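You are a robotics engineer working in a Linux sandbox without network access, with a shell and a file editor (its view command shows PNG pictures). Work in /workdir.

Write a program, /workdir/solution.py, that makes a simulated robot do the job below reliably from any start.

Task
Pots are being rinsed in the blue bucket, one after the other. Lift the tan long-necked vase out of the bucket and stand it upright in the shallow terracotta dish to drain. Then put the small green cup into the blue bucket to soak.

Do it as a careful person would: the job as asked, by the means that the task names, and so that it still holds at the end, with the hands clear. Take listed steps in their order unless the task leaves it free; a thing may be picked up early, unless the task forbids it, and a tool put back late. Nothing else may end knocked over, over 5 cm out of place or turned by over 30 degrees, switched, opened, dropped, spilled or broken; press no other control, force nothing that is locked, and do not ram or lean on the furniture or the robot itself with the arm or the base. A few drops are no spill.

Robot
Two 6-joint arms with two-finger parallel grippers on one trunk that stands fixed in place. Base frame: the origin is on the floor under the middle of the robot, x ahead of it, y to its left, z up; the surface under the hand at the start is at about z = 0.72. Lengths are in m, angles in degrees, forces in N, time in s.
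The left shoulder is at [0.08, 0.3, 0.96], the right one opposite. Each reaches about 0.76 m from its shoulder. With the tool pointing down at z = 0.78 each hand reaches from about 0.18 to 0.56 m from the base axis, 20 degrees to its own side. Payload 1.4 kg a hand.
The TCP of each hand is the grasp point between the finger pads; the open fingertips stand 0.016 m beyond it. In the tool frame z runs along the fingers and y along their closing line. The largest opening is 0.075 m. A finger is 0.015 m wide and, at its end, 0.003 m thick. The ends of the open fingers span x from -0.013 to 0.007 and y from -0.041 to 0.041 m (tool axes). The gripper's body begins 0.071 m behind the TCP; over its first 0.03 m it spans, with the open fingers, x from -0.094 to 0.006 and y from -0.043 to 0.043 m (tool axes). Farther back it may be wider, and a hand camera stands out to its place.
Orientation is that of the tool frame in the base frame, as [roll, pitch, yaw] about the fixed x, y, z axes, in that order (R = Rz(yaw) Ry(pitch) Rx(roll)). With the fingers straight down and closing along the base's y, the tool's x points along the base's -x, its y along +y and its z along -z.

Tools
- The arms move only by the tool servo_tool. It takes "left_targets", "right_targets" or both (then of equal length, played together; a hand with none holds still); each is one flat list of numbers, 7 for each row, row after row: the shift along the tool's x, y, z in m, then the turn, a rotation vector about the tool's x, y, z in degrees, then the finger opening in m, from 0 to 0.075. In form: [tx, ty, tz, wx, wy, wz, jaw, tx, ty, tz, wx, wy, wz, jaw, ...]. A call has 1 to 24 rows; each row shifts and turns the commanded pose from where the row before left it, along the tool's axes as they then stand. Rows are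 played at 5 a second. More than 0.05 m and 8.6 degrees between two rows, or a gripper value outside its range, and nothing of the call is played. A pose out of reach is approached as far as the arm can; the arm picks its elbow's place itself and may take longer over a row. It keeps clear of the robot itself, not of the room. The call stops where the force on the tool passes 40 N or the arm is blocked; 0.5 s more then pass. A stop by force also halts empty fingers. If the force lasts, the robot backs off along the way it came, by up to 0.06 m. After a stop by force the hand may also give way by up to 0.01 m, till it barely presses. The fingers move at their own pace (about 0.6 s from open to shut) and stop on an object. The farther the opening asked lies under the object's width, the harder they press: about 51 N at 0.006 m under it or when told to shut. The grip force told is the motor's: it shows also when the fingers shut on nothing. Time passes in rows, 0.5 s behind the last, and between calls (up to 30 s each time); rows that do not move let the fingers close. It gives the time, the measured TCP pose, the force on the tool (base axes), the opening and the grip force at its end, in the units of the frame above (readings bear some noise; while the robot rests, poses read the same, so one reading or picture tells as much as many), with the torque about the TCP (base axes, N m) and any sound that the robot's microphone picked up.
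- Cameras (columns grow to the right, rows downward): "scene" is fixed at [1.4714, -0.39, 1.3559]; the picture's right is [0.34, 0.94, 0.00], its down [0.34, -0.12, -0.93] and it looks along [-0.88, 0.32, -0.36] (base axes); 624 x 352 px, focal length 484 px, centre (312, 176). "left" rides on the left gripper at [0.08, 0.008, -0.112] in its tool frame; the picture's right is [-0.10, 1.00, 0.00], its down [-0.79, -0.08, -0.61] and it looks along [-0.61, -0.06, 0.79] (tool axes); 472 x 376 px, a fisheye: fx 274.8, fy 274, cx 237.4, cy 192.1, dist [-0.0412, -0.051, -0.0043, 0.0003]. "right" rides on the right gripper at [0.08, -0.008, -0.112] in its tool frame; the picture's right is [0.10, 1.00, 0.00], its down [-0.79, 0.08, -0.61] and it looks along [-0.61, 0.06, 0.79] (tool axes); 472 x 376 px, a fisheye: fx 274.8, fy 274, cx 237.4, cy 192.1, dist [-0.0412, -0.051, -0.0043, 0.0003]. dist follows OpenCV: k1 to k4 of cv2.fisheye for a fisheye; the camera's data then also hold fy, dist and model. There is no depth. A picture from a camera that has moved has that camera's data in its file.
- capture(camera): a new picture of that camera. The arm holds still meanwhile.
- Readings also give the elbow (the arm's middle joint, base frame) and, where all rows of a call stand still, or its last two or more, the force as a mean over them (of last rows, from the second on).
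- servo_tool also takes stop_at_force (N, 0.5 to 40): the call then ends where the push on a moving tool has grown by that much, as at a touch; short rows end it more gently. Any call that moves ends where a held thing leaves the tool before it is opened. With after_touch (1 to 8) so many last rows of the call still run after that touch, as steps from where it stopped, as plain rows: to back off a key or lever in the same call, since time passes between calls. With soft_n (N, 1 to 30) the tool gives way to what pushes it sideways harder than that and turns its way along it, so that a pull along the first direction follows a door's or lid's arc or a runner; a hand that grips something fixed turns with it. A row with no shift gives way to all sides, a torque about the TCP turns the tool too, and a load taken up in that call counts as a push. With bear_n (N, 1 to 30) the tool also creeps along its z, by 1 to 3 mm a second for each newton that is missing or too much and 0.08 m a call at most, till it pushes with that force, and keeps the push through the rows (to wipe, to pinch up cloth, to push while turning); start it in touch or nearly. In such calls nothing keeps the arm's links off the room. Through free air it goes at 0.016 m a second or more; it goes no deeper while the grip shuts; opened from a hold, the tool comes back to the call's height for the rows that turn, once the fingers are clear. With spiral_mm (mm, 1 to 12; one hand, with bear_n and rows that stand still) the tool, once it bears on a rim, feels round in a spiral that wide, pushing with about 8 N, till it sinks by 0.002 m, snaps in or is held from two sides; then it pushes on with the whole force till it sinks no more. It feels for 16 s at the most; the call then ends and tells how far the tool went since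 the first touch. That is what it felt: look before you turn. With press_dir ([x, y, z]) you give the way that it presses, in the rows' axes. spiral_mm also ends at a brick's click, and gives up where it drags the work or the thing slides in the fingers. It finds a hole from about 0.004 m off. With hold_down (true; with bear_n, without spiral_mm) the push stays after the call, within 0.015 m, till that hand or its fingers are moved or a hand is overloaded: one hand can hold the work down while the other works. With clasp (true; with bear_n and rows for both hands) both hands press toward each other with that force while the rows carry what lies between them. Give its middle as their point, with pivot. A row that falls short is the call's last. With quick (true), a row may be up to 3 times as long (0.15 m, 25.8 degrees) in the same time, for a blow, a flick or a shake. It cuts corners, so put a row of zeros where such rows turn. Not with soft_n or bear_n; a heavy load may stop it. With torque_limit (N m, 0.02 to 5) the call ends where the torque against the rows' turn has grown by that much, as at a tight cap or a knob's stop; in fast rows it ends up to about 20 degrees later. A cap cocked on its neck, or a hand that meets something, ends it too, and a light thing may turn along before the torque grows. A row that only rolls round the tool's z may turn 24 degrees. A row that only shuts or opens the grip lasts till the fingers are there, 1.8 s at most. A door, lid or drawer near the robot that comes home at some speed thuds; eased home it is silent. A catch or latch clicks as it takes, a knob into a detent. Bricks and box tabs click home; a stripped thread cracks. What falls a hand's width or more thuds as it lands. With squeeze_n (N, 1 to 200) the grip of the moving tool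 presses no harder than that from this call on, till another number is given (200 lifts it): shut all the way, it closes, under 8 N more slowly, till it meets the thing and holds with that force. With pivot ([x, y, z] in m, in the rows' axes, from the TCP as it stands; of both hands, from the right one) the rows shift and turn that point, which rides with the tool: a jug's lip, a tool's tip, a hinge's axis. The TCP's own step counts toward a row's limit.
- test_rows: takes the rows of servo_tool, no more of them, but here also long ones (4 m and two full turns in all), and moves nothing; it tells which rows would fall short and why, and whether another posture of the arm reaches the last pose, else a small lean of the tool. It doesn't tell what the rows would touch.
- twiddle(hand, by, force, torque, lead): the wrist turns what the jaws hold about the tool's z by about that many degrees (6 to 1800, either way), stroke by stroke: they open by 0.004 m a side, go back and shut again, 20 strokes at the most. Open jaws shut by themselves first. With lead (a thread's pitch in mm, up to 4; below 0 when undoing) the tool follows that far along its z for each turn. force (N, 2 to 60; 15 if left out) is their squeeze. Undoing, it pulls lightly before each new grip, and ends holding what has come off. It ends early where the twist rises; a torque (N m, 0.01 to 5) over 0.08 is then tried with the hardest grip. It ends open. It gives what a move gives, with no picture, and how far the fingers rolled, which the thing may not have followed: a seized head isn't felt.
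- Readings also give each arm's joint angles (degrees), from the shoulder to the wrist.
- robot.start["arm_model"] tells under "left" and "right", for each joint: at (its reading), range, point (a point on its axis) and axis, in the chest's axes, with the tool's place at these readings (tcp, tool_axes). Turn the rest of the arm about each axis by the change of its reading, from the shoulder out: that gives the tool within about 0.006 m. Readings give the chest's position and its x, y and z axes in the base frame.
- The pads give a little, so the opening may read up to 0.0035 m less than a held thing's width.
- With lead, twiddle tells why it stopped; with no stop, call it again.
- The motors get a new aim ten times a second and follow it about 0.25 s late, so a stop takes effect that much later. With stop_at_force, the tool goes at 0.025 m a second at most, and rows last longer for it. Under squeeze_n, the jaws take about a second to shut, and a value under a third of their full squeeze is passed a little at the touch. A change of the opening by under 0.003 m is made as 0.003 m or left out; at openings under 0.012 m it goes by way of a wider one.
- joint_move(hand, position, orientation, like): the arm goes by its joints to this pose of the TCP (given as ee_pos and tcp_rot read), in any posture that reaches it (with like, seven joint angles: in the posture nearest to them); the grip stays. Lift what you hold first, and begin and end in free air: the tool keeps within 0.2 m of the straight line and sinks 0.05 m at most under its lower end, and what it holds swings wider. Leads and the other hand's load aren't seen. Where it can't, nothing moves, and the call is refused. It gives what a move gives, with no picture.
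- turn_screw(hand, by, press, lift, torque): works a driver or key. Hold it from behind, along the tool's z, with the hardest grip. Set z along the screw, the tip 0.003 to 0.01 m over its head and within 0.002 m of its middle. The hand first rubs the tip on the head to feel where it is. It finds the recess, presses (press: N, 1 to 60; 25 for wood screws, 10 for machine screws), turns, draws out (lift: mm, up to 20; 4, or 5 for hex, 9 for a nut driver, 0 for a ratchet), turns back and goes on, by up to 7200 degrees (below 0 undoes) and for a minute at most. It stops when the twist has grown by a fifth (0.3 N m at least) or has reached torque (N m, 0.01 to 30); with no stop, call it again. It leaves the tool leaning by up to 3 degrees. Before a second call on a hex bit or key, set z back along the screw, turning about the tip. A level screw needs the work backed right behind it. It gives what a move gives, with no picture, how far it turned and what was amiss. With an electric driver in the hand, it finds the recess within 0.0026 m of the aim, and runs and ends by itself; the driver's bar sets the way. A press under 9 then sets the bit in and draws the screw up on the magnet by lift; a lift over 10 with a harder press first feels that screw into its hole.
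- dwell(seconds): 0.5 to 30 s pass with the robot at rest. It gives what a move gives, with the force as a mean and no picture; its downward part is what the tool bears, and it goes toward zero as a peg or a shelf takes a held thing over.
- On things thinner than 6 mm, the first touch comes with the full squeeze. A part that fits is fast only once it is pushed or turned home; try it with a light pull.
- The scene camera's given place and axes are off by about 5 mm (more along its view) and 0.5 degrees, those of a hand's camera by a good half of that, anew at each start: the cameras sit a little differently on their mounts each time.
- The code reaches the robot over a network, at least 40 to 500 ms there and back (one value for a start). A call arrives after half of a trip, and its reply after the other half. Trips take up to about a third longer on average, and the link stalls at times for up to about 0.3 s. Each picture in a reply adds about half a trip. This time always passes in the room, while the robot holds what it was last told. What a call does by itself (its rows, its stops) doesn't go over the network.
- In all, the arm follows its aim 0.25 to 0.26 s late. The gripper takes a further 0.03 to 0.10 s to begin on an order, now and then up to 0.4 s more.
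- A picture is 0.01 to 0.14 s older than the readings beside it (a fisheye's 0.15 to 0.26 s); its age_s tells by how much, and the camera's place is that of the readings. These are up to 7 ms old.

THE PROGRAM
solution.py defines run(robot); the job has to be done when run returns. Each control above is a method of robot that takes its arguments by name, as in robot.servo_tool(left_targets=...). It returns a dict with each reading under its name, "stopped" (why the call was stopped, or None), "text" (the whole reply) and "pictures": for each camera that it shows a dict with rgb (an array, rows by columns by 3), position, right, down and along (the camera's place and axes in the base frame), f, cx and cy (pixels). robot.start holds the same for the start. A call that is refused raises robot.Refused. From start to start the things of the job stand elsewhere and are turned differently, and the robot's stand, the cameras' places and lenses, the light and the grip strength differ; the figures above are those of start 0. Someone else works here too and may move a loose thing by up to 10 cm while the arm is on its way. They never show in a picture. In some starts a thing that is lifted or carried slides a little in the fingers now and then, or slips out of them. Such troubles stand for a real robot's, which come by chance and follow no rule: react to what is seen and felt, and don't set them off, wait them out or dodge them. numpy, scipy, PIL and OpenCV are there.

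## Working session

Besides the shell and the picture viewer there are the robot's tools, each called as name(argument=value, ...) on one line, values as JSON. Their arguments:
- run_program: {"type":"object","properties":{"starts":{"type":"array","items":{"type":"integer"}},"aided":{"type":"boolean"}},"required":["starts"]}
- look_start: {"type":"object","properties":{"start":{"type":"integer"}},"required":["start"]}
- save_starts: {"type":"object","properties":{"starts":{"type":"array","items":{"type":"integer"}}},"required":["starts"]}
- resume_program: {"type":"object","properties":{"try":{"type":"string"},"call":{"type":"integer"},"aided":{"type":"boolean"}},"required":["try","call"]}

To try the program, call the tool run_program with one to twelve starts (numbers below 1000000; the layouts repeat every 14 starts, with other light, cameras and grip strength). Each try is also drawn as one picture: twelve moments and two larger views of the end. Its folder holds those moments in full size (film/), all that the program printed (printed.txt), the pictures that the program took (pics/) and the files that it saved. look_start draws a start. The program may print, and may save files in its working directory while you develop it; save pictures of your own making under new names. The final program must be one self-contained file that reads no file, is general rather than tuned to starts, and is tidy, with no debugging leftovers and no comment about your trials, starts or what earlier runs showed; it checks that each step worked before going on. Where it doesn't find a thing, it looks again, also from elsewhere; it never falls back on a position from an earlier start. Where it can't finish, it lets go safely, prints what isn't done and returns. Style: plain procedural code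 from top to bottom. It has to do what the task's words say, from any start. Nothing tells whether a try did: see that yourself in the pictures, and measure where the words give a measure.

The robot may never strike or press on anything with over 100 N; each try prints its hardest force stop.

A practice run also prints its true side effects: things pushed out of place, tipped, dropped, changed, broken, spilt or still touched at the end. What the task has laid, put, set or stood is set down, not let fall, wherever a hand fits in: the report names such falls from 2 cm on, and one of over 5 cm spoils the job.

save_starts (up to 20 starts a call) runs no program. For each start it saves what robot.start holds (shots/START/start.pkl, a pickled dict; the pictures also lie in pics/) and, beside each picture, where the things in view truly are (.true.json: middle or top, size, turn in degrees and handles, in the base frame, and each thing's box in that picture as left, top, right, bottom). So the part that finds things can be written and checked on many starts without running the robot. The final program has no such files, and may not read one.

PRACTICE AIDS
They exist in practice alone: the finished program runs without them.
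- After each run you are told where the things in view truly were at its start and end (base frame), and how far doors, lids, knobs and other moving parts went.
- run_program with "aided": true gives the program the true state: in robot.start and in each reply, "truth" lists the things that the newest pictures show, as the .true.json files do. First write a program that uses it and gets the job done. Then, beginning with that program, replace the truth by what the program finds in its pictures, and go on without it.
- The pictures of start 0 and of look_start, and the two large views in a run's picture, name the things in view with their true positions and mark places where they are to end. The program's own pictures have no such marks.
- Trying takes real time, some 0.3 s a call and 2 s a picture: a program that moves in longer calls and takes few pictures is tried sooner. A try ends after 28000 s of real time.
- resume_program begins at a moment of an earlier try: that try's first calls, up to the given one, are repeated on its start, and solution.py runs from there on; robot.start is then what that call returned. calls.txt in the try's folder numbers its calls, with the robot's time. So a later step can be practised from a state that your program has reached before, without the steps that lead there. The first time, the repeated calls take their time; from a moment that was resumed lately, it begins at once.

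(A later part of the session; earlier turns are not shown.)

```bash
cd /workdir; sed 's/  */ /g' runs/006_start0/trace.txt | cut -c1-170
```

```text
start vase(0.439 -0.032 z0.722 t2) dish(0.471 0.285 z0.720 t0) cup(0.608 -0.140 z0.720 t0) tub(0.439 -0.030 z0.720 t0)
 1 scene_picture capture scene
 find BUCKET: [ 0.463 -0.042 0.72 ] err [ 24. -12. 0.] ax [-0. -0.] e0.88 f0.84 d4.3
 find DISH: [0.476 0.28 0.72 ] err [ 5. -5. 0.] ax [-0. 0.] e0.66 f0.99 d5.0
 2 2.5 grasp_vase/set_jaw l 0.399 0.303 0.885 lag 0 -0 0 o0.0749 Fz-0
 3 4.1 grasp_vase/approach/travel/rise_to l 0.398 0.303 0.974 lag 1 0 6 o0.0749 Fz-2
 4 7.5 grasp_vase/approach/travel/settle l 0.393 0.017 0.985 lag -1 1 -1 o0.0749 Fz-0
 5 grasp_vase/approach/look/hand_picture capture left
 find BUCKET: [ 0.443 -0.051 0.738] err [ 3. -19. 18.] ax [-0.6 1.6] e0.71 f0.71 d2.2
 find NECK: [ 0.443 -0.045 0.74 ] err [ 2. -15. 15.] ax [-0.8 -0.7] e0.85 f0.95 d5.0
 6 10.2 grasp_vase/approach/settle l 0.404 -0.010 0.934 lag -1 -3 -5 o0.0749 Fz2
 7 11.3 grasp_vase/approach/settle l 0.403 -0.014 0.930 lag -1 -2 -4 o0.0749 Fz2
 8 grasp_vase/approach/look/hand_picture capture left
 find BUCKET: [ 0.436 -0.045 0.74 ] err [ -3. -15. 20.] ax [-0.4 0.3] e0.72 f0.85 d1.5
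 find NECK: [ 0.438 -0.046 0.742] err [ -3. -14. 17.] ax [-1. 0.1] e0.98 f0.99 d3.6
 9 13.4 grasp_vase/approach/settle l 0.432 -0.045 0.907 lag 2 -3 1 o0.0749 Fz1
 10 14.4 grasp_vase/approach/settle l 0.435 -0.047 0.912 lag 2 -2 0 o0.0749 Fz-0
 11 grasp_vase/approach/look/hand_picture capture left
 find BUCKET: [ 0.588 -0.088 0.729] err [150. -54. 9.] ax [1.1 2.8] e0.47 f0.96 d28.7
 find NECK: [ 0.438 -0.046 0.741] err [ -3. -14. 16.] ax [-1.3 0.4] e0.98 f1.00 d1.9
 12 16.8 grasp_vase/set_jaw l 0.435 -0.048 0.913 lag 2 -2 0 o0.0343 Fz0 vase(0.436 -0.035 z0.723 t2)
 13 scene_picture capture scene
 find BUCKET: [ 0.463 -0.042 0.72 ] err [ 24. -12. 0.] ax [-0. -0.] e0.89 f0.85 d4.3
 14 18.6 stand_vase/lift_vase l 0.435 -0.047 0.913 lag 2 -2 8 o0.0343 Fz-2 vase(0.436 -0.034 z0.722 t3)
 15 19.6 stand_vase/lift_vase l 0.435 -0.047 0.916 lag 2 -3 12 o0.0343 Fz-4 vase(0.435 -0.033 z0.724 t3)
 16 20.6 stand_vase/lift_vase l 0.434 -0.046 0.920 lag 3 -5 17 o0.0343 Fz-4 vase(0.434 -0.032 z0.728 t3)
 17 21.6 stand_vase/lift_vase l 0.434 -0.046 0.923 lag 4 -6 22 o0.0343 Fz-4 vase(0.434 -0.031 z0.730 t3)
 18 22.6 stand_vase/lift_vase l 0.433 -0.046 0.926 lag 5 -8 27 o0.0343 Fz-5 vase(0.434 -0.031 z0.733 t3) tub(0.438 -0.030 z0.720 t0)
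 19 24.0 stand_vase/lift_vase l 0.433 -0.045 0.941 lag 7 -10 37 o0.0343 Fz-7 vase(0.432 -0.030 z0.746 t4) tub(0.436 -0.029 z0.720 t0)
 20 25.4 stand_vase/lift_vase l 0.431 -0.045 0.959 lag 10 -13 45 o0.0343 Fz-7 vase(0.430 -0.030 z0.764 t4)
 21 26.8 stand_vase/lift_vase l 0.435 -0.051 0.982 lag 9 -9 47 o0.0343 Fz-6 vase(0.435 -0.038 z0.789 t3)
 22 28.2 stand_vase/lift_vase l 0.435 -0.049 1.008 lag 9 -7 45 o0.0343 Fz-7 vase(0.434 -0.038 z0.815 t3)
 23 29.6 stand_vase/lift_vase l 0.436 -0.049 1.033 lag 8 -6 46 o0.0343 Fz-8 vase(0.435 -0.038 z0.840 t3)
 24 31.1 stand_vase/lift_vase l 0.437 -0.049 1.058 lag 6 -5 46 o0.0343 Fz-7 vase(0.435 -0.039 z0.865 t3)
 25 32.5 stand_vase/lift_vase l 0.436 -0.049 1.082 lag 5 -5 47 o0.0343 Fz-8 vase(0.435 -0.038 z0.889 t3)
 26 33.5 stand_vase/lift_vase l 0.436 -0.048 1.091 lag 4 -5 47 o0.0343 Fz-9 vase(0.435 -0.038 z0.898 t3)
 27 38.9 stand_vase/settle l 0.444 0.275 1.104 lag 10 2 34 o0.0343 Fz-3 vase(0.443 0.275 z0.916 t1)
 28 39.9 stand_vase/settle l 0.444 0.277 1.104 lag 10 -0 34 o0.0343 Fz-3 vase(0.443 0.277 z0.916 t1)
 29 41.1 stand_vase/settle l 0.446 0.279 1.100 lag 12 -0 25 o0.0343 Fz-2 vase(0.444 0.278 z0.912 t2)
 30 42.1 stand_vase/settle l 0.449 0.279 1.089 lag 12 -1 27 o0.0343 Fz-3 vase(0.445 0.279 z0.900 t2)
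 31 stand_vase/scene_picture capture scene
 find DISH: [0.477 0.279 0.72 ] err [ 6. -6. 0.] ax [-0. 0.] e0.71 f1.00 d5.0
 32 43.4 stand_vase/settle l 0.449 0.278 1.089 lag 12 -2 30 o0.0343 Fz-5
 33 stand_vase/scene_picture capture scene
 find DISH: [0.479 0.278 0.72 ] err [ 8. -7. -0.] ax [-0. 0.] e0.68 f1.00 d5.2
 34 46.3 stand_vase/settle l 0.448 0.275 0.978 lag 15 -2 24 o0.0343 Fz-1 vase(0.445 0.276 z0.790 t2)
 35 47.3 stand_vase/settle l 0.452 0.275 0.971 lag 15 -1 26 o0.0343 Fz-1 vase(0.449 0.276 z0.782 t2)
 36 stand_vase/scene_picture capture scene
 find DISH: [0.475 0.282 0.72 ] err [ 4. -3. 0.] ax [-0. 0.] e0.73 f1.00 d5.0
 37 48.5 stand_vase/settle l 0.449 0.278 0.967 lag 13 0 32 o0.0343 Fz-4 vase(0.445 0.277 z0.777 t3)
 38 49.6 stand_vase/settle l 0.447 0.280 0.974 lag 13 -0 31 o0.0343 Fz-4 vase(0.444 0.279 z0.785 t2)
 39 stand_vase/scene_picture capture scene
 find DISH: [0.474 0.282 0.72 ] err [ 3. -3. 0.] ax [-0. 0.] e0.74 f1.00 d4.9
 40 51.6 stand_vase/settle l 0.445 0.280 0.939 lag 15 -1 25 o0.0343 Fz-0 vase(0.442 0.280 z0.750 t2)
 41 52.6 stand_vase/settle l 0.446 0.279 0.931 lag 15 -1 26 o0.0343 Fz-2 vase(0.443 0.280 z0.743 t2)
 42 53.6 stand_vase/lower_until_borne l 0.446 0.279 0.926 lag 16 -0 26 o0.0343 Fz-1 vase(0.443 0.280 z0.738 t2)
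 43 54.6 stand_vase/lower_until_borne l 0.446 0.280 0.922 lag 15 -1 25 o0.0343 Fz-2 vase(0.443 0.280 z0.734 t2)
 44 55.6 stand_vase/lower_until_borne l 0.447 0.279 0.918 lag 15 -0 25 o0.0343 Fz-2 vase(0.444 0.280 z0.730 t2)
 45 56.6 stand_vase/lower_until_borne l 0.447 0.280 0.915 lag 15 -0 22 o0.0343 Fz-1 vase(0.445 0.280 z0.727 t2)
 46 57.6 stand_vase/lower_until_borne l 0.448 0.280 0.913 lag 14 -1 19 o0.0343 Fz-0 vase(0.446 0.280 z0.726 t2)
 47 58.7 stand_vase/lower_until_borne l 0.449 0.279 0.913 lag 11 -1 14 o0.0343 Fz-0 vase(0.448 0.280 z0.726 t1)
 48 59.9 stand_vase/lower_until_borne l 0.449 0.279 0.913 lag 8 -0 9 o0.0343 Fz-1 vase(0.448 0.280 z0.727 t1)
 49 60.9 stand_vase/lower_until_borne l 0.449 0.280 0.912 lag 6 -1 4 o0.0343 Fz2 vase(0.448 0.280 z0.726 t1)
 50 61.9 stand_vase/lower_until_borne l 0.449 0.279 0.912 lag 3 -1 -1 o0.0343 Fz2 vase(0.449 0.280 z0.726 t1)
 51 62.9 stand_vase/lower_until_borne l 0.449 0.279 0.912 lag 0 -1 -5 o0.0343 Fz4
 52 64.5 stand_vase/set_jaw l 0.449 0.279 0.910 lag 1 -1 -4 o0.0742 Fz1 vase(0.448 0.278 z0.727 t0)
 53 66.9 stand_vase l 0.409 0.280 0.991 lag 1 1 5 o0.0742 Fz-3
 54 69.1 park l 0.301 0.372 1.023 lag 1 1 2 o0.0742 Fz-2
 55 scene_picture capture scene
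 find CUP: [ 0.627 -0.146 0.72 ] err [19. -6. -0.] ax [0. 0.] e0.83 f0.96 d3.9
 find BUCKET: [ 0.46 -0.041 0.72 ] err [ 24. -12. -0.] ax [-0. -0.] e0.94 f0.96 d4.3
 56 71.5 grasp_cup/set_jaw r 0.398 -0.300 0.884 lag 0 -0 0 o0.0749 Fz1
 57 72.5 grasp_cup/approach/travel/rise_to r 0.395 -0.299 0.891 lag 3 -0 7 o0.0749 Fz-2
 58 74.7 grasp_cup/approach/travel/settle r 0.527 -0.173 0.909 lag 0 4 -4 o0.0749 Fz-0
 59 75.7 grasp_cup/approach/travel/settle r 0.526 -0.167 0.897 lag 2 3 -3 o0.0749 Fz0
 60 grasp_cup/approach/look/hand_picture capture right
 find CUP: [ 0.606 -0.137 0.733] err [-2. 3. 13.] ax [-0.2 0.1] e1.00 f1.00 d3.2
 61 78.3 grasp_cup/approach/settle r 0.589 -0.142 0.835 lag 1 3 -7 o0.0749 Fz1
 62 79.3 grasp_cup/approach/settle r 0.590 -0.141 0.833 lag -1 1 -9 o0.0749 Fz0
 63 80.3 grasp_cup/approach/settle r 0.588 -0.142 0.829 lag -2 1 -7 o0.0749 Fz0
 64 81.4 grasp_cup/approach/settle r 0.586 -0.143 0.827 lag -1 1 -3 o0.0749 Fz2
 65 82.4 grasp_cup/approach/settle r 0.584 -0.143 0.826 lag 2 2 2 o0.0749 Fz0
 66 83.4 grasp_cup/approach/settle r 0.586 -0.143 0.828 lag 4 2 5 o0.0749 Fz-1
 67 grasp_cup/approach/look/hand_picture capture right
 find CUP: [ 0.603 -0.137 0.731] err [-5. 3. 11.] ax [-0.8 -0.2] e0.95 f1.00 d1.3
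 68 85.2 grasp_cup/approach/settle r 0.599 -0.138 0.796 lag 3 2 -2 o0.0749 Fz1
 69 86.2 grasp_cup/approach/settle r 0.602 -0.137 0.792 lag -1 1 -6 o0.0749 Fz1
 70 87.2 grasp_cup/approach/settle r 0.601 -0.137 0.791 lag -4 -1 -8 o0.0749 Fz2
 71 88.2 grasp_cup/approach/settle r 0.594 -0.139 0.784 lag -0 -1 -4 o0.0749 Fz2
 72 89.2 grasp_cup/approach/settle r 0.598 -0.139 0.787 lag 0 -1 -3 o0.0749 Fz-1
 73 grasp_cup/approach/look/hand_picture capture right
 find CUP: [ 0.601 -0.137 0.729] err [-7. 3. 9.] ax [-0.3 -0.3] e0.87 f0.99 d0.9
 74 91.1 grasp_cup/set_jaw r 0.599 -0.139 0.788 lag -1 -1 -3 o0.0490 Fz2
 75 92.7 sink_cup r 0.587 -0.142 0.793 lag 11 3 22 o0.0490 Fz-4 cup(0.594 -0.144 z0.721 t4)
 76 95.5 sink_cup/settle r 0.568 -0.150 0.973 lag 2 2 19 o0.0490 Fz-3 cup(0.577 -0.149 z0.904 t1)
 77 98.3 sink_cup/settle r 0.395 -0.068 0.973 lag 2 2 7 o0.0490 Fz0 cup(0.404 -0.067 z0.904 t1)
 78 99.3 sink_cup/settle r 0.393 -0.069 0.964 lag 5 3 3 o0.0490 Fz-1 cup(0.401 -0.068 z0.895 t1)
 79 sink_cup/hand_picture capture right
 fit CUP: [ 0.397 -0.065 0.902] err [-4. 4. 6.] ax [-0.8 1. ] e0.79 f1.00 d1.2
 find BUCKET: [ 0.427 -0.028 0.729] err [-8. 2. 9.] ax [0.8 0.2] e0.96 f0.97 d1.8
 80 101.3 sink_cup/settle r 0.445 -0.017 0.952 lag 5 2 5 o0.0490 Fz-2 cup(0.454 -0.017 z0.883 t0)
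 81 102.3 sink_cup/settle r 0.444 -0.018 0.955 lag 5 2 5 o0.0490 Fz-3 cup(0.452 -0.017 z0.886 t0)
 82 sink_cup/hand_picture capture right
 fit CUP: [ 0.449 -0.014 0.893] err [-4. 4. 7.] ax [-1. 0.9] e0.76 f0.99 d1.1
 find BUCKET: [ 0.433 -0.023 0.728] err [-3. 5. 8.] ax [ 0.4 -1. ] e0.89 f0.87 d2.2
 83 104.4 sink_cup/settle r 0.449 -0.019 0.898 lag 3 2 -0 o0.0490 Fz1 cup(0.457 -0.018 z0.829 t1)
 84 105.4 sink_cup/settle r 0.448 -0.019 0.893 lag 3 3 1 o0.0490 Fz1 cup(0.455 -0.018 z0.823 t1)
 85 sink_cup/hand_picture capture right
 fit CUP: [ 0.45 -0.017 0.834] err [-5. 1. 10.] ax [-0.9 -0.1] e0.79 f0.99 d1.1
 find BUCKET: [ 0.434 -0.028 0.727] err [-4. 1. 7.] ax [-1.6 0.1] e0.93 f0.88 d1.2
 86 107.0 sink_cup/settle r 0.441 -0.021 0.881 lag 5 6 13 o0.0490 Fz-1 cup(0.450 -0.022 z0.810 t1)
 87 108.0 sink_cup/settle r 0.441 -0.019 0.889 lag 7 6 17 o0.0490 Fz-3 cup(0.450 -0.020 z0.819 t1)
 88 109.0 sink_cup/settle r 0.444 -0.018 0.896 lag 5 5 13 o0.0490 Fz-2 cup(0.454 -0.018 z0.826 t2)
 89 110.0 sink_cup/settle r 0.444 -0.017 0.896 lag 4 4 9 o0.0490 Fz-2 cup(0.454 -0.017 z0.826 t2)
 90 111.0 sink_cup/settle r 0.444 -0.018 0.895 lag 4 3 6 o0.0490 Fz-2 cup(0.453 -0.018 z0.825 t2)
 91 112.0 sink_cup/settle r 0.443 -0.019 0.894 lag 4 3 4 o0.0490 Fz-0 cup(0.452 -0.018 z0.825 t2)
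 92 sink_cup/hand_picture capture right
 fit CUP: [ 0.448 -0.014 0.833] err [-4. 4. 7.] ax [-0.9 0.2] e0.74 f0.99 d1.2
 find BUCKET: [ 0.43 -0.027 0.728] err [-7. 2. 8.] ax [-0.6 0.1] e0.84 f0.94 d1.2
 93 114.2 sink_cup/settle r 0.440 -0.017 0.868 lag 5 2 1 o0.0490 Fz1 cup(0.450 -0.018 z0.798 t2)
 94 115.2 sink_cup/settle r 0.441 -0.018 0.864 lag 5 2 1 o0.0490 Fz1 cup(0.451 -0.018 z0.794 t2)
 95 116.6 sink_cup/settle r 0.442 -0.018 0.840 lag 5 1 1 o0.0490 Fz1 cup(0.451 -0.018 z0.770 t2)
 96 118.0 sink_cup/settle r 0.443 -0.017 0.820 lag 3 0 -0 o0.0490 Fz1 cup(0.452 -0.017 z0.750 t2)
 97 119.0 sink_cup/settle r 0.441 -0.019 0.817 lag 3 1 1 o0.0490 Fz-0 cup(0.450 -0.019 z0.748 t1)
 98 120.2 sink_cup/settle r 0.441 -0.018 0.807 lag 4 1 1 o0.0490 Fz1 cup(0.451 -0.018 z0.737 t2)
 99 121.2 sink_cup r 0.442 -0.017 0.804 lag 3 0 -1 o0.0490 Fz2 cup(0.452 -0.018 z0.735 t2)
100 122.2 sink_cup r 0.442 -0.018 0.801 lag 3 -0 -2 o0.0490 Fz0 cup(0.452 -0.018 z0.732 t2)
101 123.3 sink_cup r 0.442 -0.018 0.798 lag 2 -0 -3 o0.0490 Fz1 cup(0.451 -0.018 z0.729 t2)
102 124.3 sink_cup r 0.440 -0.019 0.793 lag 4 1 -2 o0.0490 Fz0 cup(0.450 -0.019 z0.724 t1)
103 125.3 sink_cup r 0.443 -0.017 0.793 lag 3 0 -5 o0.0493 Fz4 cup(0.453 -0.017 z0.724 t2)
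104 127.1 sink_cup/set_jaw r 0.443 -0.017 0.793 lag 2 -0 -6 o0.0553 Fz-0 cup(0.453 -0.017 z0.724 t0) tub(0.435 -0.030 z0.720 t0)
105 128.1 sink_cup r 0.442 -0.018 0.794 lag 2 -1 2 o0.0553 Fz-0
106 129.3 sink_cup r 0.442 -0.019 0.811 lag 1 -0 5 o0.0553 Fz-2
107 130.5 sink_cup r 0.440 -0.020 0.832 lag 3 1 8 o0.0553 Fz-2
108 132.2 sink_cup r 0.441 -0.019 0.873 lag 3 2 9 o0.0553 Fz-3
109 134.3 sink_cup r 0.443 -0.017 0.964 lag 1 1 9 o0.0553 Fz-3
110 135.4 park/rise_to r 0.444 -0.017 0.990 lag 1 1 9 o0.0553 Fz-2
111 139.2 park r 0.302 -0.371 1.029 lag -1 -1 0 o0.0553 Fz1
```

View /workdir/runs/006_start0/film.png

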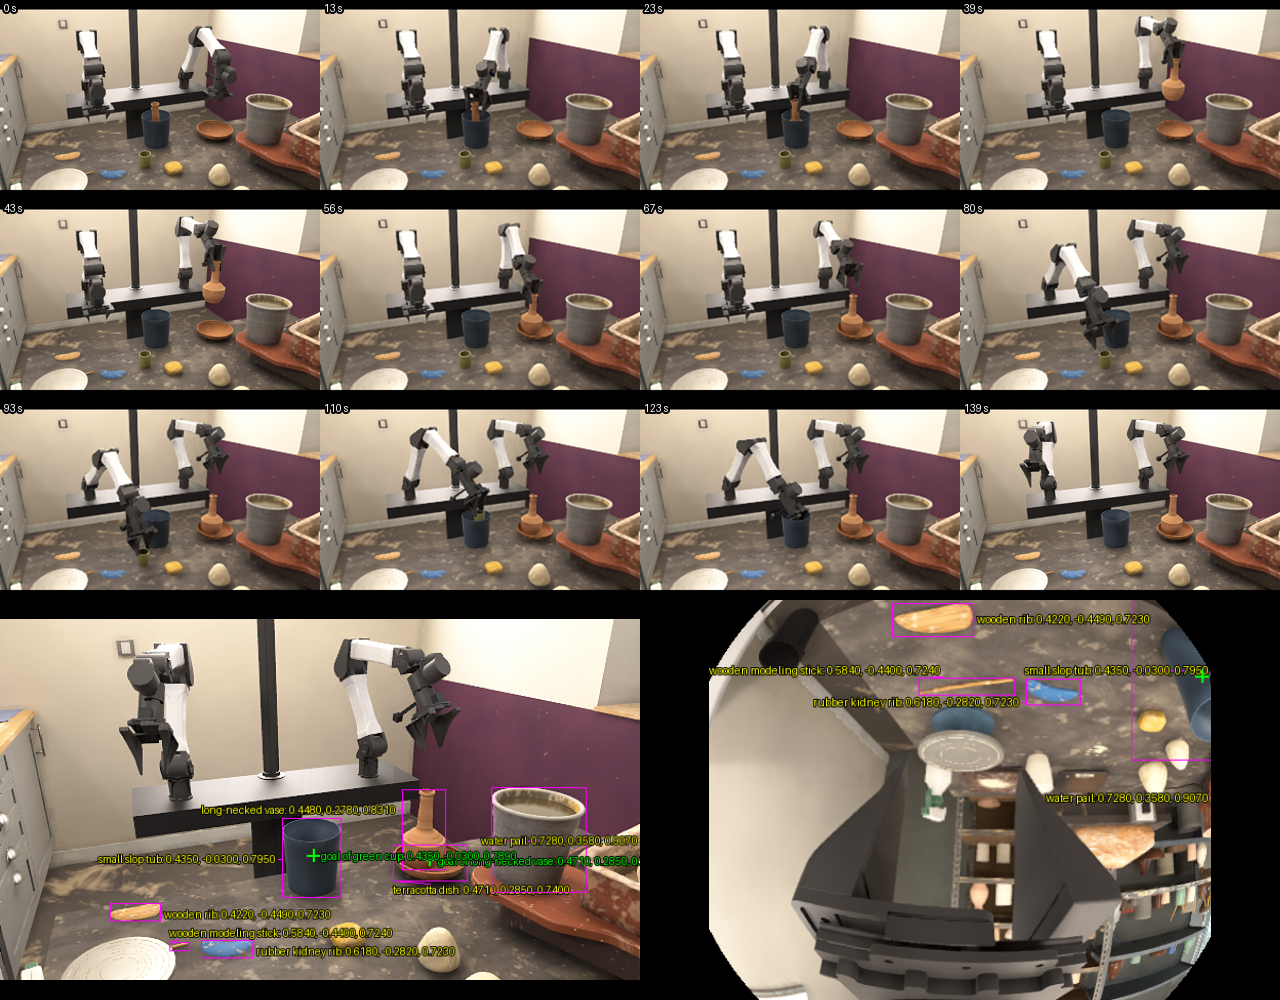

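```bash
cd /workdir && cat dev/main.py
```

```text
"""Stands the vase from the bucket in the dish, then sets the cup down in the bucket."""
import cv2
import numpy as np
from scipy.ndimage import maximum_filter
from scipy.spatial.transform import Rotation

UP = np.array([0.0, 0.0, 1.0])
TABLE = 0.72
OPEN = 0.075

# The things are all round. Each has an outline (radius, height over its foot) and a colour: the hue,
# hue tolerance and least saturation of (log R/G, log B/G), taken against the table's colour.
BUCKET = {"outline": [(0.056, 0.0), (0.067, 0.125), (0.0695, 0.15)], "colour": (139, 35, 0.18), "floor": 0.004}
DISH = {"outline": [(0.074, 0.0), (0.094, 0.035), (0.093, 0.04)], "colour": (-46, 13, 0.22), "floor": 0.007}
CUP = {"outline": [(0.0215, 0.0), (0.0248, 0.01), (0.0247, 0.059), (0.023, 0.062)], "colour": (-98, 12, 0.2)}
VASE = {"outline": [(0.034, 0.0), (0.0485, 0.02), (0.055, 0.042), (0.056, 0.072), (0.034, 0.096), (0.0215, 0.108),
                    (0.019, 0.12), (0.0186, 0.145), (0.0159, 0.175), (0.016, 0.198), (0.0192, 0.203), (0.018, 0.208)],
        "colour": (-49, 16, 0.18)}
NECK = {"outline": VASE["outline"][-5:], "colour": VASE["colour"], "part": True}

# Corners of one finger (tool axes; y counts outward from its pad) and of the gripper's body.
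FINGER = [(-0.008, 0, 0.018), (0.002, 0, 0.018), (0.002, 0.004, 0.018), (0.004, 0.04, -0.056), (0.006, 0, -0.066),
          (-0.07, 0, -0.066), (-0.07, 0.036, -0.066)]
BODY = [(x, y, z) for x in (-0.094, 0.008) for y in (-0.047, 0.047) for z in (-0.066, -0.16)]

VASE_GRIP = 0.17    # height of the grip over the vase's foot: on the neck, under the lip
VASE_TILT = 60      # tilt of the fingers from straight down
CUP_GRIP = 0.058    # near the rim, so that the cup reaches the bucket's floor
CUP_TILT = 38       # at this tilt the fingers' bases and the camera's bracket let the hand deepest into the bucket
CUP_AHEAD = 0.004   # how far the cup's axis lies ahead of the TCP
IN_BUCKET = 0.016   # how far the TCP lies beyond the bucket's axis, to make room for the gripper's body


# ---------------------------------------------------------------- geometry

def unit(v):
    return v / (np.linalg.norm(v, axis=-1, keepdims=True) + 1e-12)


def apart(a, b):
    """The level distance between two places."""
    return np.linalg.norm(a[:2] - b[:2])


def at_height(place, z):
    return np.array([place[0], place[1], z])


def turn_between(a, b):
    """The smallest rotation that takes direction a to direction b."""
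    return Rotation.align_vectors([b], [a])[0].as_matrix()


def attitude(ahead, tilt):
    """Tool axes with the fingers tilted from straight down toward a level direction, closing level."""
    along = ahead * np.sin(np.radians(tilt)) - UP * np.cos(np.radians(tilt))
    across = np.cross(UP, ahead)
    return np.column_stack([np.cross(across, along), across, along])


def outward(arm, place):
    """The level direction from the arm's base to a place."""
    return unit(at_height(place - arm["base"], 0))


def reaches(arm, position, rotation):
    wrist = position + rotation @ arm["wrist"]
    shoulder = arm["base"] + arm["shoulder_out"] * outward(arm, wrist)
    return np.linalg.norm(wrist - shoulder) < 0.975 * arm["length"]


def tilt_to_reach(arm, places, least):
    """The least tilt, from the given one on, at which the hand reaches all the places."""
    for tilt in range(least, 80):
        if all(reaches(arm, place, attitude(outward(arm, place), tilt)) for place in places):
            break
    return tilt


# ---------------------------------------------------------------- seeing

def project(pic, points):
    c = (points - pic["position"]) @ pic["axes"].T
    rho = np.hypot(c[..., 0], c[..., 1]) + 1e-12
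    angle = np.arctan2(rho, c[..., 2])
    if "dist" in pic:
        s = angle * np.polyval([*pic["dist"][::-1], 1.0], np.minimum(angle, 1.1) ** 2)
    else:
        s = np.tan(np.minimum(angle, 1.5))
    return np.stack([pic["cx"] + pic["f"] * s * c[..., 0] / rho - 0.5,
                     pic["cy"] + pic.get("fy", pic["f"]) * s * c[..., 1] / rho - 0.5], -1)


def sample(image, pixels):
    """An image's values at an (n, m, 2) array of pixels; zero outside it."""
    return cv2.remap(image, pixels.astype(np.float32), None, cv2.INTER_LINEAR)


def prepare(raw, white):
    """A picture with its chromaticity and a mask of the pixels that can be used."""
    pic = dict(raw, rgb=raw["rgb"].astype(np.float32), axes=np.array([raw["right"], raw["down"], raw["along"]]))
    log = np.log(cv2.GaussianBlur(pic["rgb"], (0, 0), 0.7) + 6)
    pic["chroma"] = (log[..., 0] - log[..., 1]) + 1j * (log[..., 2] - log[..., 1]) - white
    pic["usable"] = np.ones(log.shape[:2], np.float32)
    if "dist" in pic:
        rows, columns = np.indices(log.shape[:2])
        pic["usable"][np.hypot(columns - pic["cx"], rows - pic["cy"]) > 0.85 * pic["f"]] = 0
    return pic


def table_colour(pic):
    """The chromaticity of the bare table: it stands for the colour cast of the camera and the light."""
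    xs, ys = np.meshgrid(np.arange(0.33, 0.7, 0.005), np.arange(-0.6, 0.6, 0.005))
    pixels = project(pic, np.stack([xs, ys, np.full_like(xs, TABLE)], -1))
    columns, rows = pixels[sample(pic["usable"], pixels) > 0.99].round().astype(int).T
    seen = pic["chroma"][rows, columns]
    for spread in (0.4, 0.12):
        seen = seen[np.abs(seen - np.median(seen.real) - 1j * np.median(seen.imag)) < spread]
    return seen.mean()


def hide(pic, points):
    """Marks the pixels that the hull of these points covers as unusable."""
    pixels = np.clip(project(pic, points.reshape(-1, 3)), -2000, 2000)
    cv2.fillConvexPoly(pic["usable"], cv2.convexHull(pixels.round().astype(np.int32)), 0)


def gripper_parts(opening):
    """Points all through the gripper's body and its two fingers, in tool axes."""
    fingers = [(np.array(FINGER) + [0, opening / 2, 0]) * [1, side, 1] for side in (-1, 1)]
    return [np.linspace(part[:, None], part[None], 7).reshape(-1, 3) for part in [np.array(BODY)] + fingers]


def likeness(pic, thing):
    """For each pixel, from 0 to 1, how much it has the thing's colour."""
    hue, tolerance, least = thing["colour"]
    colour = pic["chroma"] * np.exp(-1j * np.radians(hue))
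    in_hue = 1 / (1 + (np.degrees(np.angle(colour)) / tolerance) ** 6)
    return (in_hue * (0.5 + 0.5 * np.tanh((np.abs(colour) - least) / 0.05))).astype(np.float32)


def surface(thing, foot, axis=UP, step=0.008, around=16, girth=1.0):
    """Points on the thing, as rings from its foot to its top."""
    corners = np.array(thing["outline"])
    rings = [np.linspace(a, b, int(np.linalg.norm(b - a) / step) + 1, endpoint=False)
             for a, b in zip(corners, corners[1:])]
    bottom = [] if thing.get("part") else [[(0.0, corners[0, 1])]]
    radius, height = np.vstack(bottom + rings + [corners[-1:], [(0.0, corners[-1, 1])]]).T
    circle = np.outer(girth * radius, np.exp(2j * np.pi * np.arange(around) / around))
    points = np.stack([circle.real, circle.imag, np.outer(height, np.ones(around))], -1)
    return points @ turn_between(UP, axis).T + foot


def contour(thing, foot, axis, eye):
    """Points on the thing's contour as the eye sees it, and the outward normals there."""
    grid = surface(thing, foot, axis, 0.003, 96)
    beside = np.roll(grid, -1, 1)
    normal = unit(np.cross(beside[1:] - grid[:-1], grid[1:] - beside[:-1]))
    facing = np.sum(normal * (eye - grid[:-1]), -1) > 0
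    on_ring = facing[1:] != facing[:-1]
    on_side = (facing != np.roll(facing, 1, 1)) & (np.linalg.norm(grid[1:] - grid[:-1], axis=-1) < 0.0031)
    a = np.vstack([grid[1:-1][on_ring], grid[:-1][on_side]])
    b = np.vstack([beside[1:-1][on_ring], grid[1:][on_side]])
    away = np.vstack([(normal[1:] + normal[:-1])[on_ring], normal[on_side]])
    normals = unit(np.cross(b - a, a - eye))
    return (a + b) / 2, normals * np.sign(np.sum(normals * away, -1, keepdims=True))


def edges(pic, like, points, normals, reach):
    """Seeks the edge along each normal; gives its offset (pixels) and sharpness, what is in view, and a pixel's size."""
    pixel = 0.001 / (np.linalg.norm(project(pic, points + 0.001 * normals) - project(pic, points), axis=-1) + 1e-6)
    steps = np.arange(-reach - 4, reach + 4.1, 0.5)
    pixels = project(pic, points[:, None] + normals[:, None] * np.outer(pixel, steps)[..., None])
    values = np.lib.stride_tricks.sliding_window_view(sample(like, pixels), 17, 1)
    clear = np.lib.stride_tricks.sliding_window_view(sample(pic["usable"], pixels) > 0.99, 17, 1).all(-1)
    drop = (values[..., :8].mean(-1) - values[..., 9:].mean(-1)) * clear
    best = np.argmax(drop * (1 - 0.3 * np.abs(steps[8:-8]) / reach), 1)
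    each = np.arange(len(points))
    # The edge lies where the colour is halfway between that inside and that outside.
    rgb = sample(pic["rgb"], pixels)[each[:, None], best[:, None] + np.arange(17)]
    inner, outer = rgb[:, :4].mean(1, keepdims=True), rgb[:, -4:].mean(1, keepdims=True)
    share = np.sum((rgb - outer) * (inner - outer), -1) / (np.sum((inner - outer) ** 2, -1) + 1)
    offset = steps[best + 8] + 0.5 * np.clip(share[:, 4:-4], 0, 1).sum(1) - 2.25
    return offset, drop[each, best], clear[:, clear.shape[1] // 2], pixel


def fit(pic, thing, foot, axis=UP, rise=0.02, lean=3.0):
    """Fits the thing's contour to a picture; rise (m) and lean (degrees) tell how free its height and axis are."""
    like = likeness(pic, thing)
    middle = (thing["outline"][0][1] + thing["outline"][-1][1]) / 2
    centre = foot + middle * axis
    prior = np.array([0.03, 0.03, rise] + [np.radians(lean)] * 3) ** -2.0
    state = np.zeros(6)
    for reach in (10, 10, 7, 5, 4, 3, 3, 3):
        now = Rotation.from_rotvec(state[3:]).apply(axis)
        points, normals = contour(thing, centre + state[:3] - middle * now, now, pic["position"])
        if len(points) < 10:
            return None
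        offset, sharp, clear, pixel = edges(pic, like, points, normals, reach)
        slope = np.hstack([normals, np.cross(points - centre - state[:3], normals)]) / pixel[:, None]
        change = np.zeros(6)
        for _ in range(5):
            miss = offset - slope @ change
            weight = np.clip(2 * sharp - 0.4, 0, 1) / (1 + (miss / max(0.3 * reach, 1.3)) ** 2) ** 2 / 9
            stiffness = slope.T @ (slope * weight[:, None]) + np.diag(prior)
            change = np.linalg.solve(stiffness, slope.T @ (weight * offset) - prior * state)
        state += change
    now = Rotation.from_rotvec(state[3:]).apply(axis)
    foot = centre + state[:3] - middle * now
    body = project(pic, surface(thing, foot, now, girth=0.75))
    in_view = sample(pic["usable"], body)
    return {"foot": foot, "axis": now,
            "edge": np.sum((sharp > 0.3) & (np.abs(miss) < 1.5)) / max(clear.sum(), 0.3 * len(clear)),
            "fill": np.sum(sample(like, body) * in_view) / max(in_view.sum(), 0.3 * in_view.size),
            "doubt": np.sqrt(np.trace(np.linalg.inv(stiffness)[:3, :3]))}


def good(seen):
    return seen is not None and seen["edge"] > 0.33 and seen["fill"] > 0.4 and seen["edge"] + seen["fill"] > 0.85


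def find(pic, thing, near=None, within=0.16, rise=0.02, lean=3.0):
    """Searches a picture for the upright thing, near a place or all over the table; gives its fit, or None."""
    like = likeness(pic, thing) * pic["usable"]
    step = 0.004 if within < 0.06 else 0.01
    low, high = ((0.2, -0.55, TABLE), (0.85, 0.6)) if near is None else (near - [within, within, 0], near + within)
    xs, ys = np.meshgrid(np.arange(low[0], high[0], step), np.arange(low[1], high[1], step))
    feet = np.stack([xs, ys, np.full_like(xs, low[2])], -1).reshape(-1, 3)
    body = surface(thing, np.zeros(3), step=0.015, around=10, girth=0.85).reshape(-1, 3)
    score = sample(like, project(pic, feet[:, None] + body)).mean(1)
    peaks = np.flatnonzero((score == maximum_filter(score.reshape(xs.shape), 7).ravel()) & (score > 0.12))
    fits = []
    for peak in peaks[np.argsort(-score[peaks])][:3]:
        # A partly hidden thing fills many places equally well: its edge decides among them.
        points, normals = (a[::3] for a in contour(thing, feet[peak], UP, pic["position"]))
        shifts = feet[score > 0.08] - feet[peak]
        shifts = shifts[np.linalg.norm(shifts, axis=1) < max(0.05, 1.5 * thing["outline"][-1][0])]
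        inner, outer = (sample(like, project(pic, shifts[:, None] + points + side * 0.7 * step * normals))
                        for side in (-1, 1))
        start = feet[peak] + shifts[np.argmax((inner - 1.5 * outer).sum(1))]
        fits.append(fit(pic, thing, start, rise=rise, lean=lean))
    return max(filter(good, fits), key=lambda seen: seen["edge"] * seen["fill"], default=None)


def scene_picture(job):
    return prepare(job["robot"].capture(camera="scene")["pictures"]["scene"], job["white"])


def hand_picture(arm):
    """A picture from the hand's camera, with the hand's known slant taken out and its own gripper masked."""
    pic = prepare(arm["robot"].capture(camera=arm["name"])["pictures"][arm["name"]], arm["white"])
    upright = arm["rotation"] @ arm["slant"].T @ arm["rotation"].T
    pic["position"] = arm["position"] + upright.T @ (pic["position"] - arm["position"])
    pic["axes"] = pic["axes"] @ upright
    for part in gripper_parts(arm["opening"]):
        hide(pic, part @ arm["rotation"].T + arm["position"])
    return pic


def level_by(arm, pic, seen):
    """Takes a standing thing's axis for the true vertical and corrects the hand's reading, the picture and the fit."""
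    upright = turn_between(seen["axis"], UP)
    arm["slant"] = arm["slant"] @ arm["rotation"].T @ upright @ arm["rotation"]
    arm["rotation"] = upright @ arm["rotation"]
    pic["position"] = arm["position"] + upright @ (pic["position"] - arm["position"])
    pic["axes"] = pic["axes"] @ upright.T
    return arm["position"] + upright @ (seen["foot"] - arm["position"])


def on_table(pic, thing, near=None, within=0.16):
    """Where the scene camera sees the thing's foot, or None."""
    seen = find(pic, thing, near, within, rise=0.002, lean=0.1)
    return seen and seen["foot"]


# ---------------------------------------------------------------- moving

def take_readings(arm, reply):
    name = arm["name"]
    arm["position"] = np.array(reply[name + "_ee_pos"])
    arm["rotation"] = Rotation.from_euler("xyz", reply[name + "_tcp_rot"], degrees=True).as_matrix() @ arm["slant"]
    arm["opening"] = reply[name + "_opening"]


def play(arm, rows):
    """Plays rows; tells whether they all ran."""
    for first in range(0, len(rows), 24):
        targets = [float(value) for row in rows[first:first + 24] for value in (*row, arm["jaw"])]
        reply = arm["robot"].servo_tool(**{arm["name"] + "_targets": targets})
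        take_readings(arm, reply)
        if reply["stopped"]:
            arm["aim"] = arm["position"], arm["rotation"] @ arm["slant"].T
            return False
    return True


def command(arm, position, rotation, pace=0.04):
    """Takes the commanded pose along a straight line, easing in and out, by at most pace (m) a row."""
    start, start_rotation = arm["aim"]
    turn = Rotation.from_matrix(start_rotation.T @ rotation).as_rotvec()
    count = int(1.5 * max(np.linalg.norm(position - start) / pace, np.linalg.norm(turn) / (3.2 * pace))) + 1
    share = np.linspace(0, 1, count + 1)
    share = share * share * (3 - 2 * share)
    rows = [[*(Rotation.from_rotvec(-a * turn).apply(start_rotation.T @ (position - start)) * (b - a)),
             *np.degrees(turn * (b - a))] for a, b in zip(share, share[1:])]
    arm["aim"] = position, rotation
    return play(arm, rows + [[0] * 6])


def move(arm, position, rotation, pace=0.04):
    """Shifts the command by what the hand still lacks of a pose, which carries the soft arm's sag along."""
    turn = rotation @ arm["rotation"].T
    return command(arm, position + turn @ (arm["aim"][0] - arm["position"]), turn @ arm["aim"][1], pace)


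def settle(arm, position, rotation, tolerance=0.002, pace=0.04):
    """Moves to a pose and corrects for friction and sag; it does not push on against something in the way."""
    for _ in range(6):
        if not move(arm, position, rotation, pace):
            return False
        miss = np.linalg.norm(position - arm["position"])
        if miss < tolerance or miss > 0.03:
            break
    return miss < tolerance + 0.005


def set_jaw(arm, opening):
    arm["jaw"] = opening
    play(arm, [[0] * 6] * 4)


def holds(arm):
    return arm["jaw"] == 0 and arm["opening"] > 0.02


def rise_to(arm, z, pace=0.04):
    if arm["position"][2] < z:
        move(arm, at_height(arm["position"], z), arm["rotation"], pace)


def travel(arm, position, rotation, over):
    """Goes to a pose, crossing the table no lower than the given height."""
    if apart(position, arm["position"]) > 0.04:
        rise_to(arm, over)
        if position[2] < over:
            move(arm, at_height(position, over), rotation)
    settle(arm, position, rotation, 0.006)


def park(arm):
    """Withdraws the hand upward and toward its own side."""
    rise_to(arm, 0.99)
    ahead = unit(np.array([1.0, 0.3 * np.sign(arm["base"][1]), 0.0]))
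    move(arm, at_height(arm["base"] + 0.25 * ahead, 1.02), attitude(ahead, 35))


def approach(arm, foot, look, grasp_pose, stages):
    """Closes in on a thing stage by stage, looking anew at each; gives its foot once the fingers are round it.

    A stage tells how far back from the grasp and how far over it the hand stops, and how much less it tilts there.
    """
    stage = 0
    for _ in range(12):
        position, ahead, tilt = grasp_pose(foot)
        back, over, less = stages[stage]
        stop = position - back * ahead + over * UP, attitude(ahead, tilt - less)
        if stage == 0:
            travel(arm, *stop, over=stop[0][2])
        else:
            settle(arm, *stop, pace=0.02)
        seen = look(foot)
        if seen is None or apart(seen, foot) > (0.04 if stage == 0 else 0.02):
            rise_to(arm, position[2] + stages[0][1])
            if seen is None:
                return None
            stage = 0
        elif stage < len(stages) - 1:
            stage += 1
        elif np.linalg.norm(grasp_pose(seen)[0] - arm["position"]) < 0.004:
            return seen
        foot = seen
    return None


# ---------------------------------------------------------------- the vase

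def grasp_vase(job, vase, dish):
    """Closes the left hand on the vase's neck; gives the place of its foot, or None."""
    arm = job["left"]

    def look(foot):
        pic = hand_picture(arm)
        bucket = find(pic, BUCKET, foot - BUCKET["floor"] * UP)
        if bucket is not None and bucket["doubt"] < 0.006:
            job["bucket"] = level_by(arm, pic, bucket)
            foot = job["bucket"] + BUCKET["floor"] * UP
        neck = find(pic, NECK, foot, 0.03, rise=0.01)
        return neck and neck["foot"] + VASE_GRIP * (neck["axis"] - UP)

    def grasp_pose(foot):
        position = foot + VASE_GRIP * UP
        tilt = tilt_to_reach(arm, [at_height(place, position[2] + 0.19) for place in (foot, dish)], VASE_TILT)
        return position, outward(arm, foot), tilt

    set_jaw(arm, OPEN)
    vase = approach(arm, vase, look, grasp_pose, [(0.09, 0.085, 15), (0.05, 0.02, 0), (0.0, 0.0, 0)])
    if vase is not None:
        set_jaw(arm, 0)
    return vase if holds(arm) else None


def lift_vase(arm, z):
    """Lifts straight up in short steps, so that the arm's sag does not drag the vase along the bucket."""
    start, rotation = arm["position"], arm["rotation"]
    for _ in range(40):
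        height = arm["position"][2]
        if height > z - 0.004 or not holds(arm):
            break
        move(arm, at_height(start, min(z, height + (0.008 if height < start[2] + 0.012 else 0.025))), rotation, 0.015)
    return holds(arm) and arm["position"][2] > z - 0.01


def lower_until_borne(arm, place, rotation, lowest):
    """Lowers the hand over a place in short steps until its load is borne from below."""
    for _ in range(25):
        if not holds(arm) or arm["position"][2] < lowest:
            return False
        if arm["aim"][0][2] < arm["position"][2] - 0.005:
            return True
        move(arm, at_height(place, arm["position"][2] - 0.005), rotation, 0.015)
    return False


def stand_vase(job, vase, dish):
    """Carries the held vase from where it stands to the dish and stands it there."""
    arm = job["left"]
    grip = arm["position"][2] - vase[2]
    ahead = outward(arm, vase)
    tilt = np.degrees(np.arccos(-arm["rotation"][2, 2]))
    high = job["bucket"][2] + 0.15 + 0.03 + grip
    if not lift_vase(arm, high):
        return False
    for z in (high, high, vase[2] + 0.06 + grip, vase[2] + 0.06 + grip):
        rotation = attitude(outward(arm, dish), tilt)
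        settle(arm, at_height(dish, z), rotation, 0.005, 0.02)
        if not holds(arm):
            return False
        pic = scene_picture(job)
        hide(pic, surface(VASE, arm["position"] - grip * UP - job["scene_error"], girth=1.25))
        seen = on_table(pic, DISH, at_height(dish, TABLE))
        if seen is not None:
            dish = seen + job["scene_error"]
    settle(arm, at_height(dish, vase[2] + 0.02 + grip), rotation, 0.004, 0.015)
    if not lower_until_borne(arm, dish, rotation, vase[2] + grip - 0.02):
        return False
    set_jaw(arm, OPEN)
    move(arm, arm["position"] + 0.09 * UP - 0.04 * outward(arm, dish), rotation, 0.02)
    return True


# ---------------------------------------------------------------- the cup

def grasp_cup(job, cup):
    arm = job["right"]

    def look(foot):
        pic = hand_picture(arm)
        seen = find(pic, CUP, foot, 0.03) or find(pic, CUP, foot)
        return seen and level_by(arm, pic, seen)

    def grasp_pose(foot):
        ahead = outward(arm, foot)
        position = foot + CUP_GRIP * UP - CUP_AHEAD * ahead
        return position, ahead, tilt_to_reach(arm, [position], CUP_TILT)

    set_jaw(arm, OPEN)
    cup = approach(arm, cup, look, grasp_pose, [(0.07, 0.12, 10), (0.015, 0.04, 0), (0.0, 0.0, 0)])
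    if cup is not None:
        set_jaw(arm, 0)
    return cup if holds(arm) else None


def sink_cup(job, cup, bucket):
    arm = job["right"]
    hang = arm["rotation"].T @ (cup - arm["position"])
    tilt = np.degrees(np.arccos(-arm["rotation"][2, 2]))
    lifted = at_height(arm["position"] - 0.04 * outward(arm, cup), TABLE + 0.25)
    move(arm, arm["position"] + 0.03 * UP, arm["rotation"], 0.015)
    settle(arm, lifted, attitude(outward(arm, cup), tilt_to_reach(arm, [lifted], CUP_TILT)), 0.01, 0.03)
    stage = 0
    stages = [(0.06, 0.24), (0.0, 0.225), (0.0, 0.165)]
    for _ in range(10):
        back, over = stages[stage]
        ahead = outward(arm, bucket)
        position = bucket + (IN_BUCKET - back) * ahead + over * UP
        settle(arm, position, attitude(ahead, tilt_to_reach(arm, [position], CUP_TILT)), 0.002 if stage else 0.006, 0.03)
        if not holds(arm):
            return False
        pic = hand_picture(arm)
        held = fit(pic, CUP, arm["position"] + arm["rotation"] @ hang)
        hang = arm["rotation"].T @ (held["foot"] - arm["position"])
        hide(pic, surface(CUP, held["foot"], held["axis"], girth=1.1))
        seen = find(pic, BUCKET, bucket)
        if seen is None:
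            return False
        seen = level_by(arm, pic, seen) - hang[1] * arm["rotation"][:, 1]
        moved, bucket = apart(seen, bucket), seen
        if moved < (0.04, 0.01, 0.003)[stage]:
            if stage == 2:
                break
            stage += 1
    ahead = outward(arm, bucket)
    place = bucket + IN_BUCKET * ahead
    rotation = attitude(ahead, tilt_to_reach(arm, [place + 0.08 * UP], CUP_TILT))
    floor = bucket[2] + BUCKET["floor"] - (rotation @ hang)[2]
    for over in (0.07, 0.045, 0.025, 0.012):
        settle(arm, at_height(place, floor + over), rotation, 0.002, 0.015)
    for _ in range(8):
        before = arm["position"][2]
        move(arm, at_height(place, before - 0.004), rotation, 0.015)
        if before - arm["position"][2] < 0.0015 or arm["position"][2] < floor - 0.004:
            break
    if not holds(arm):
        return False
    set_jaw(arm, arm["opening"] + 0.006)
    for over in (0.008, 0.02, 0.04, 0.08, 0.17):
        move(arm, at_height(place, floor + over), rotation, 0.02)
    return True


# ---------------------------------------------------------------- the job

def new_arm(robot, name):
    start = robot.start
    model = start["arm_model"][name]
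    base, shoulder, _, elbow, wrist = np.array(model["point"][:5])
    arm = {"robot": robot, "name": name, "jaw": OPEN, "slant": np.eye(3),
           "base": at_height(base, shoulder[2]) + start["chest position"], "shoulder_out": apart(shoulder, base),
           "length": np.linalg.norm(elbow - shoulder) + np.linalg.norm(wrist - elbow),
           "wrist": np.array(model["tool_axes"]) @ (wrist - model["tcp"])}
    take_readings(arm, start)
    arm["aim"] = arm["position"], arm["rotation"]
    pic = prepare(start["pictures"][name], 0)
    for part in gripper_parts(arm["opening"]):
        hide(pic, part @ arm["rotation"].T + arm["position"])
    arm["white"] = table_colour(pic)
    return arm


def run(robot):
    job = {"robot": robot, "left": new_arm(robot, "left"), "right": new_arm(robot, "right"),
           "white": table_colour(prepare(robot.start["pictures"]["scene"], 0)), "scene_error": np.zeros(3)}
    for _ in range(3):
        pic = scene_picture(job)
        bucket, dish = on_table(pic, BUCKET), on_table(pic, DISH)
        vase = grasp_vase(job, bucket + BUCKET["floor"] * UP, dish)
        if vase is None:
            park(job["left"])
            continue
        job["scene_error"] = at_height(job["bucket"] - on_table(scene_picture(job), BUCKET), 0)
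        done = stand_vase(job, vase, dish + job["scene_error"])
        park(job["left"])
        if done:
            break
    for _ in range(3):
        pic = scene_picture(job)
        cup, bucket = on_table(pic, CUP), on_table(pic, BUCKET)
        if cup is None:
            break
        cup = grasp_cup(job, cup + job["scene_error"])
        done = cup is not None and sink_cup(job, cup, bucket + job["scene_error"])
        park(job["right"])
        if done:
            break
```

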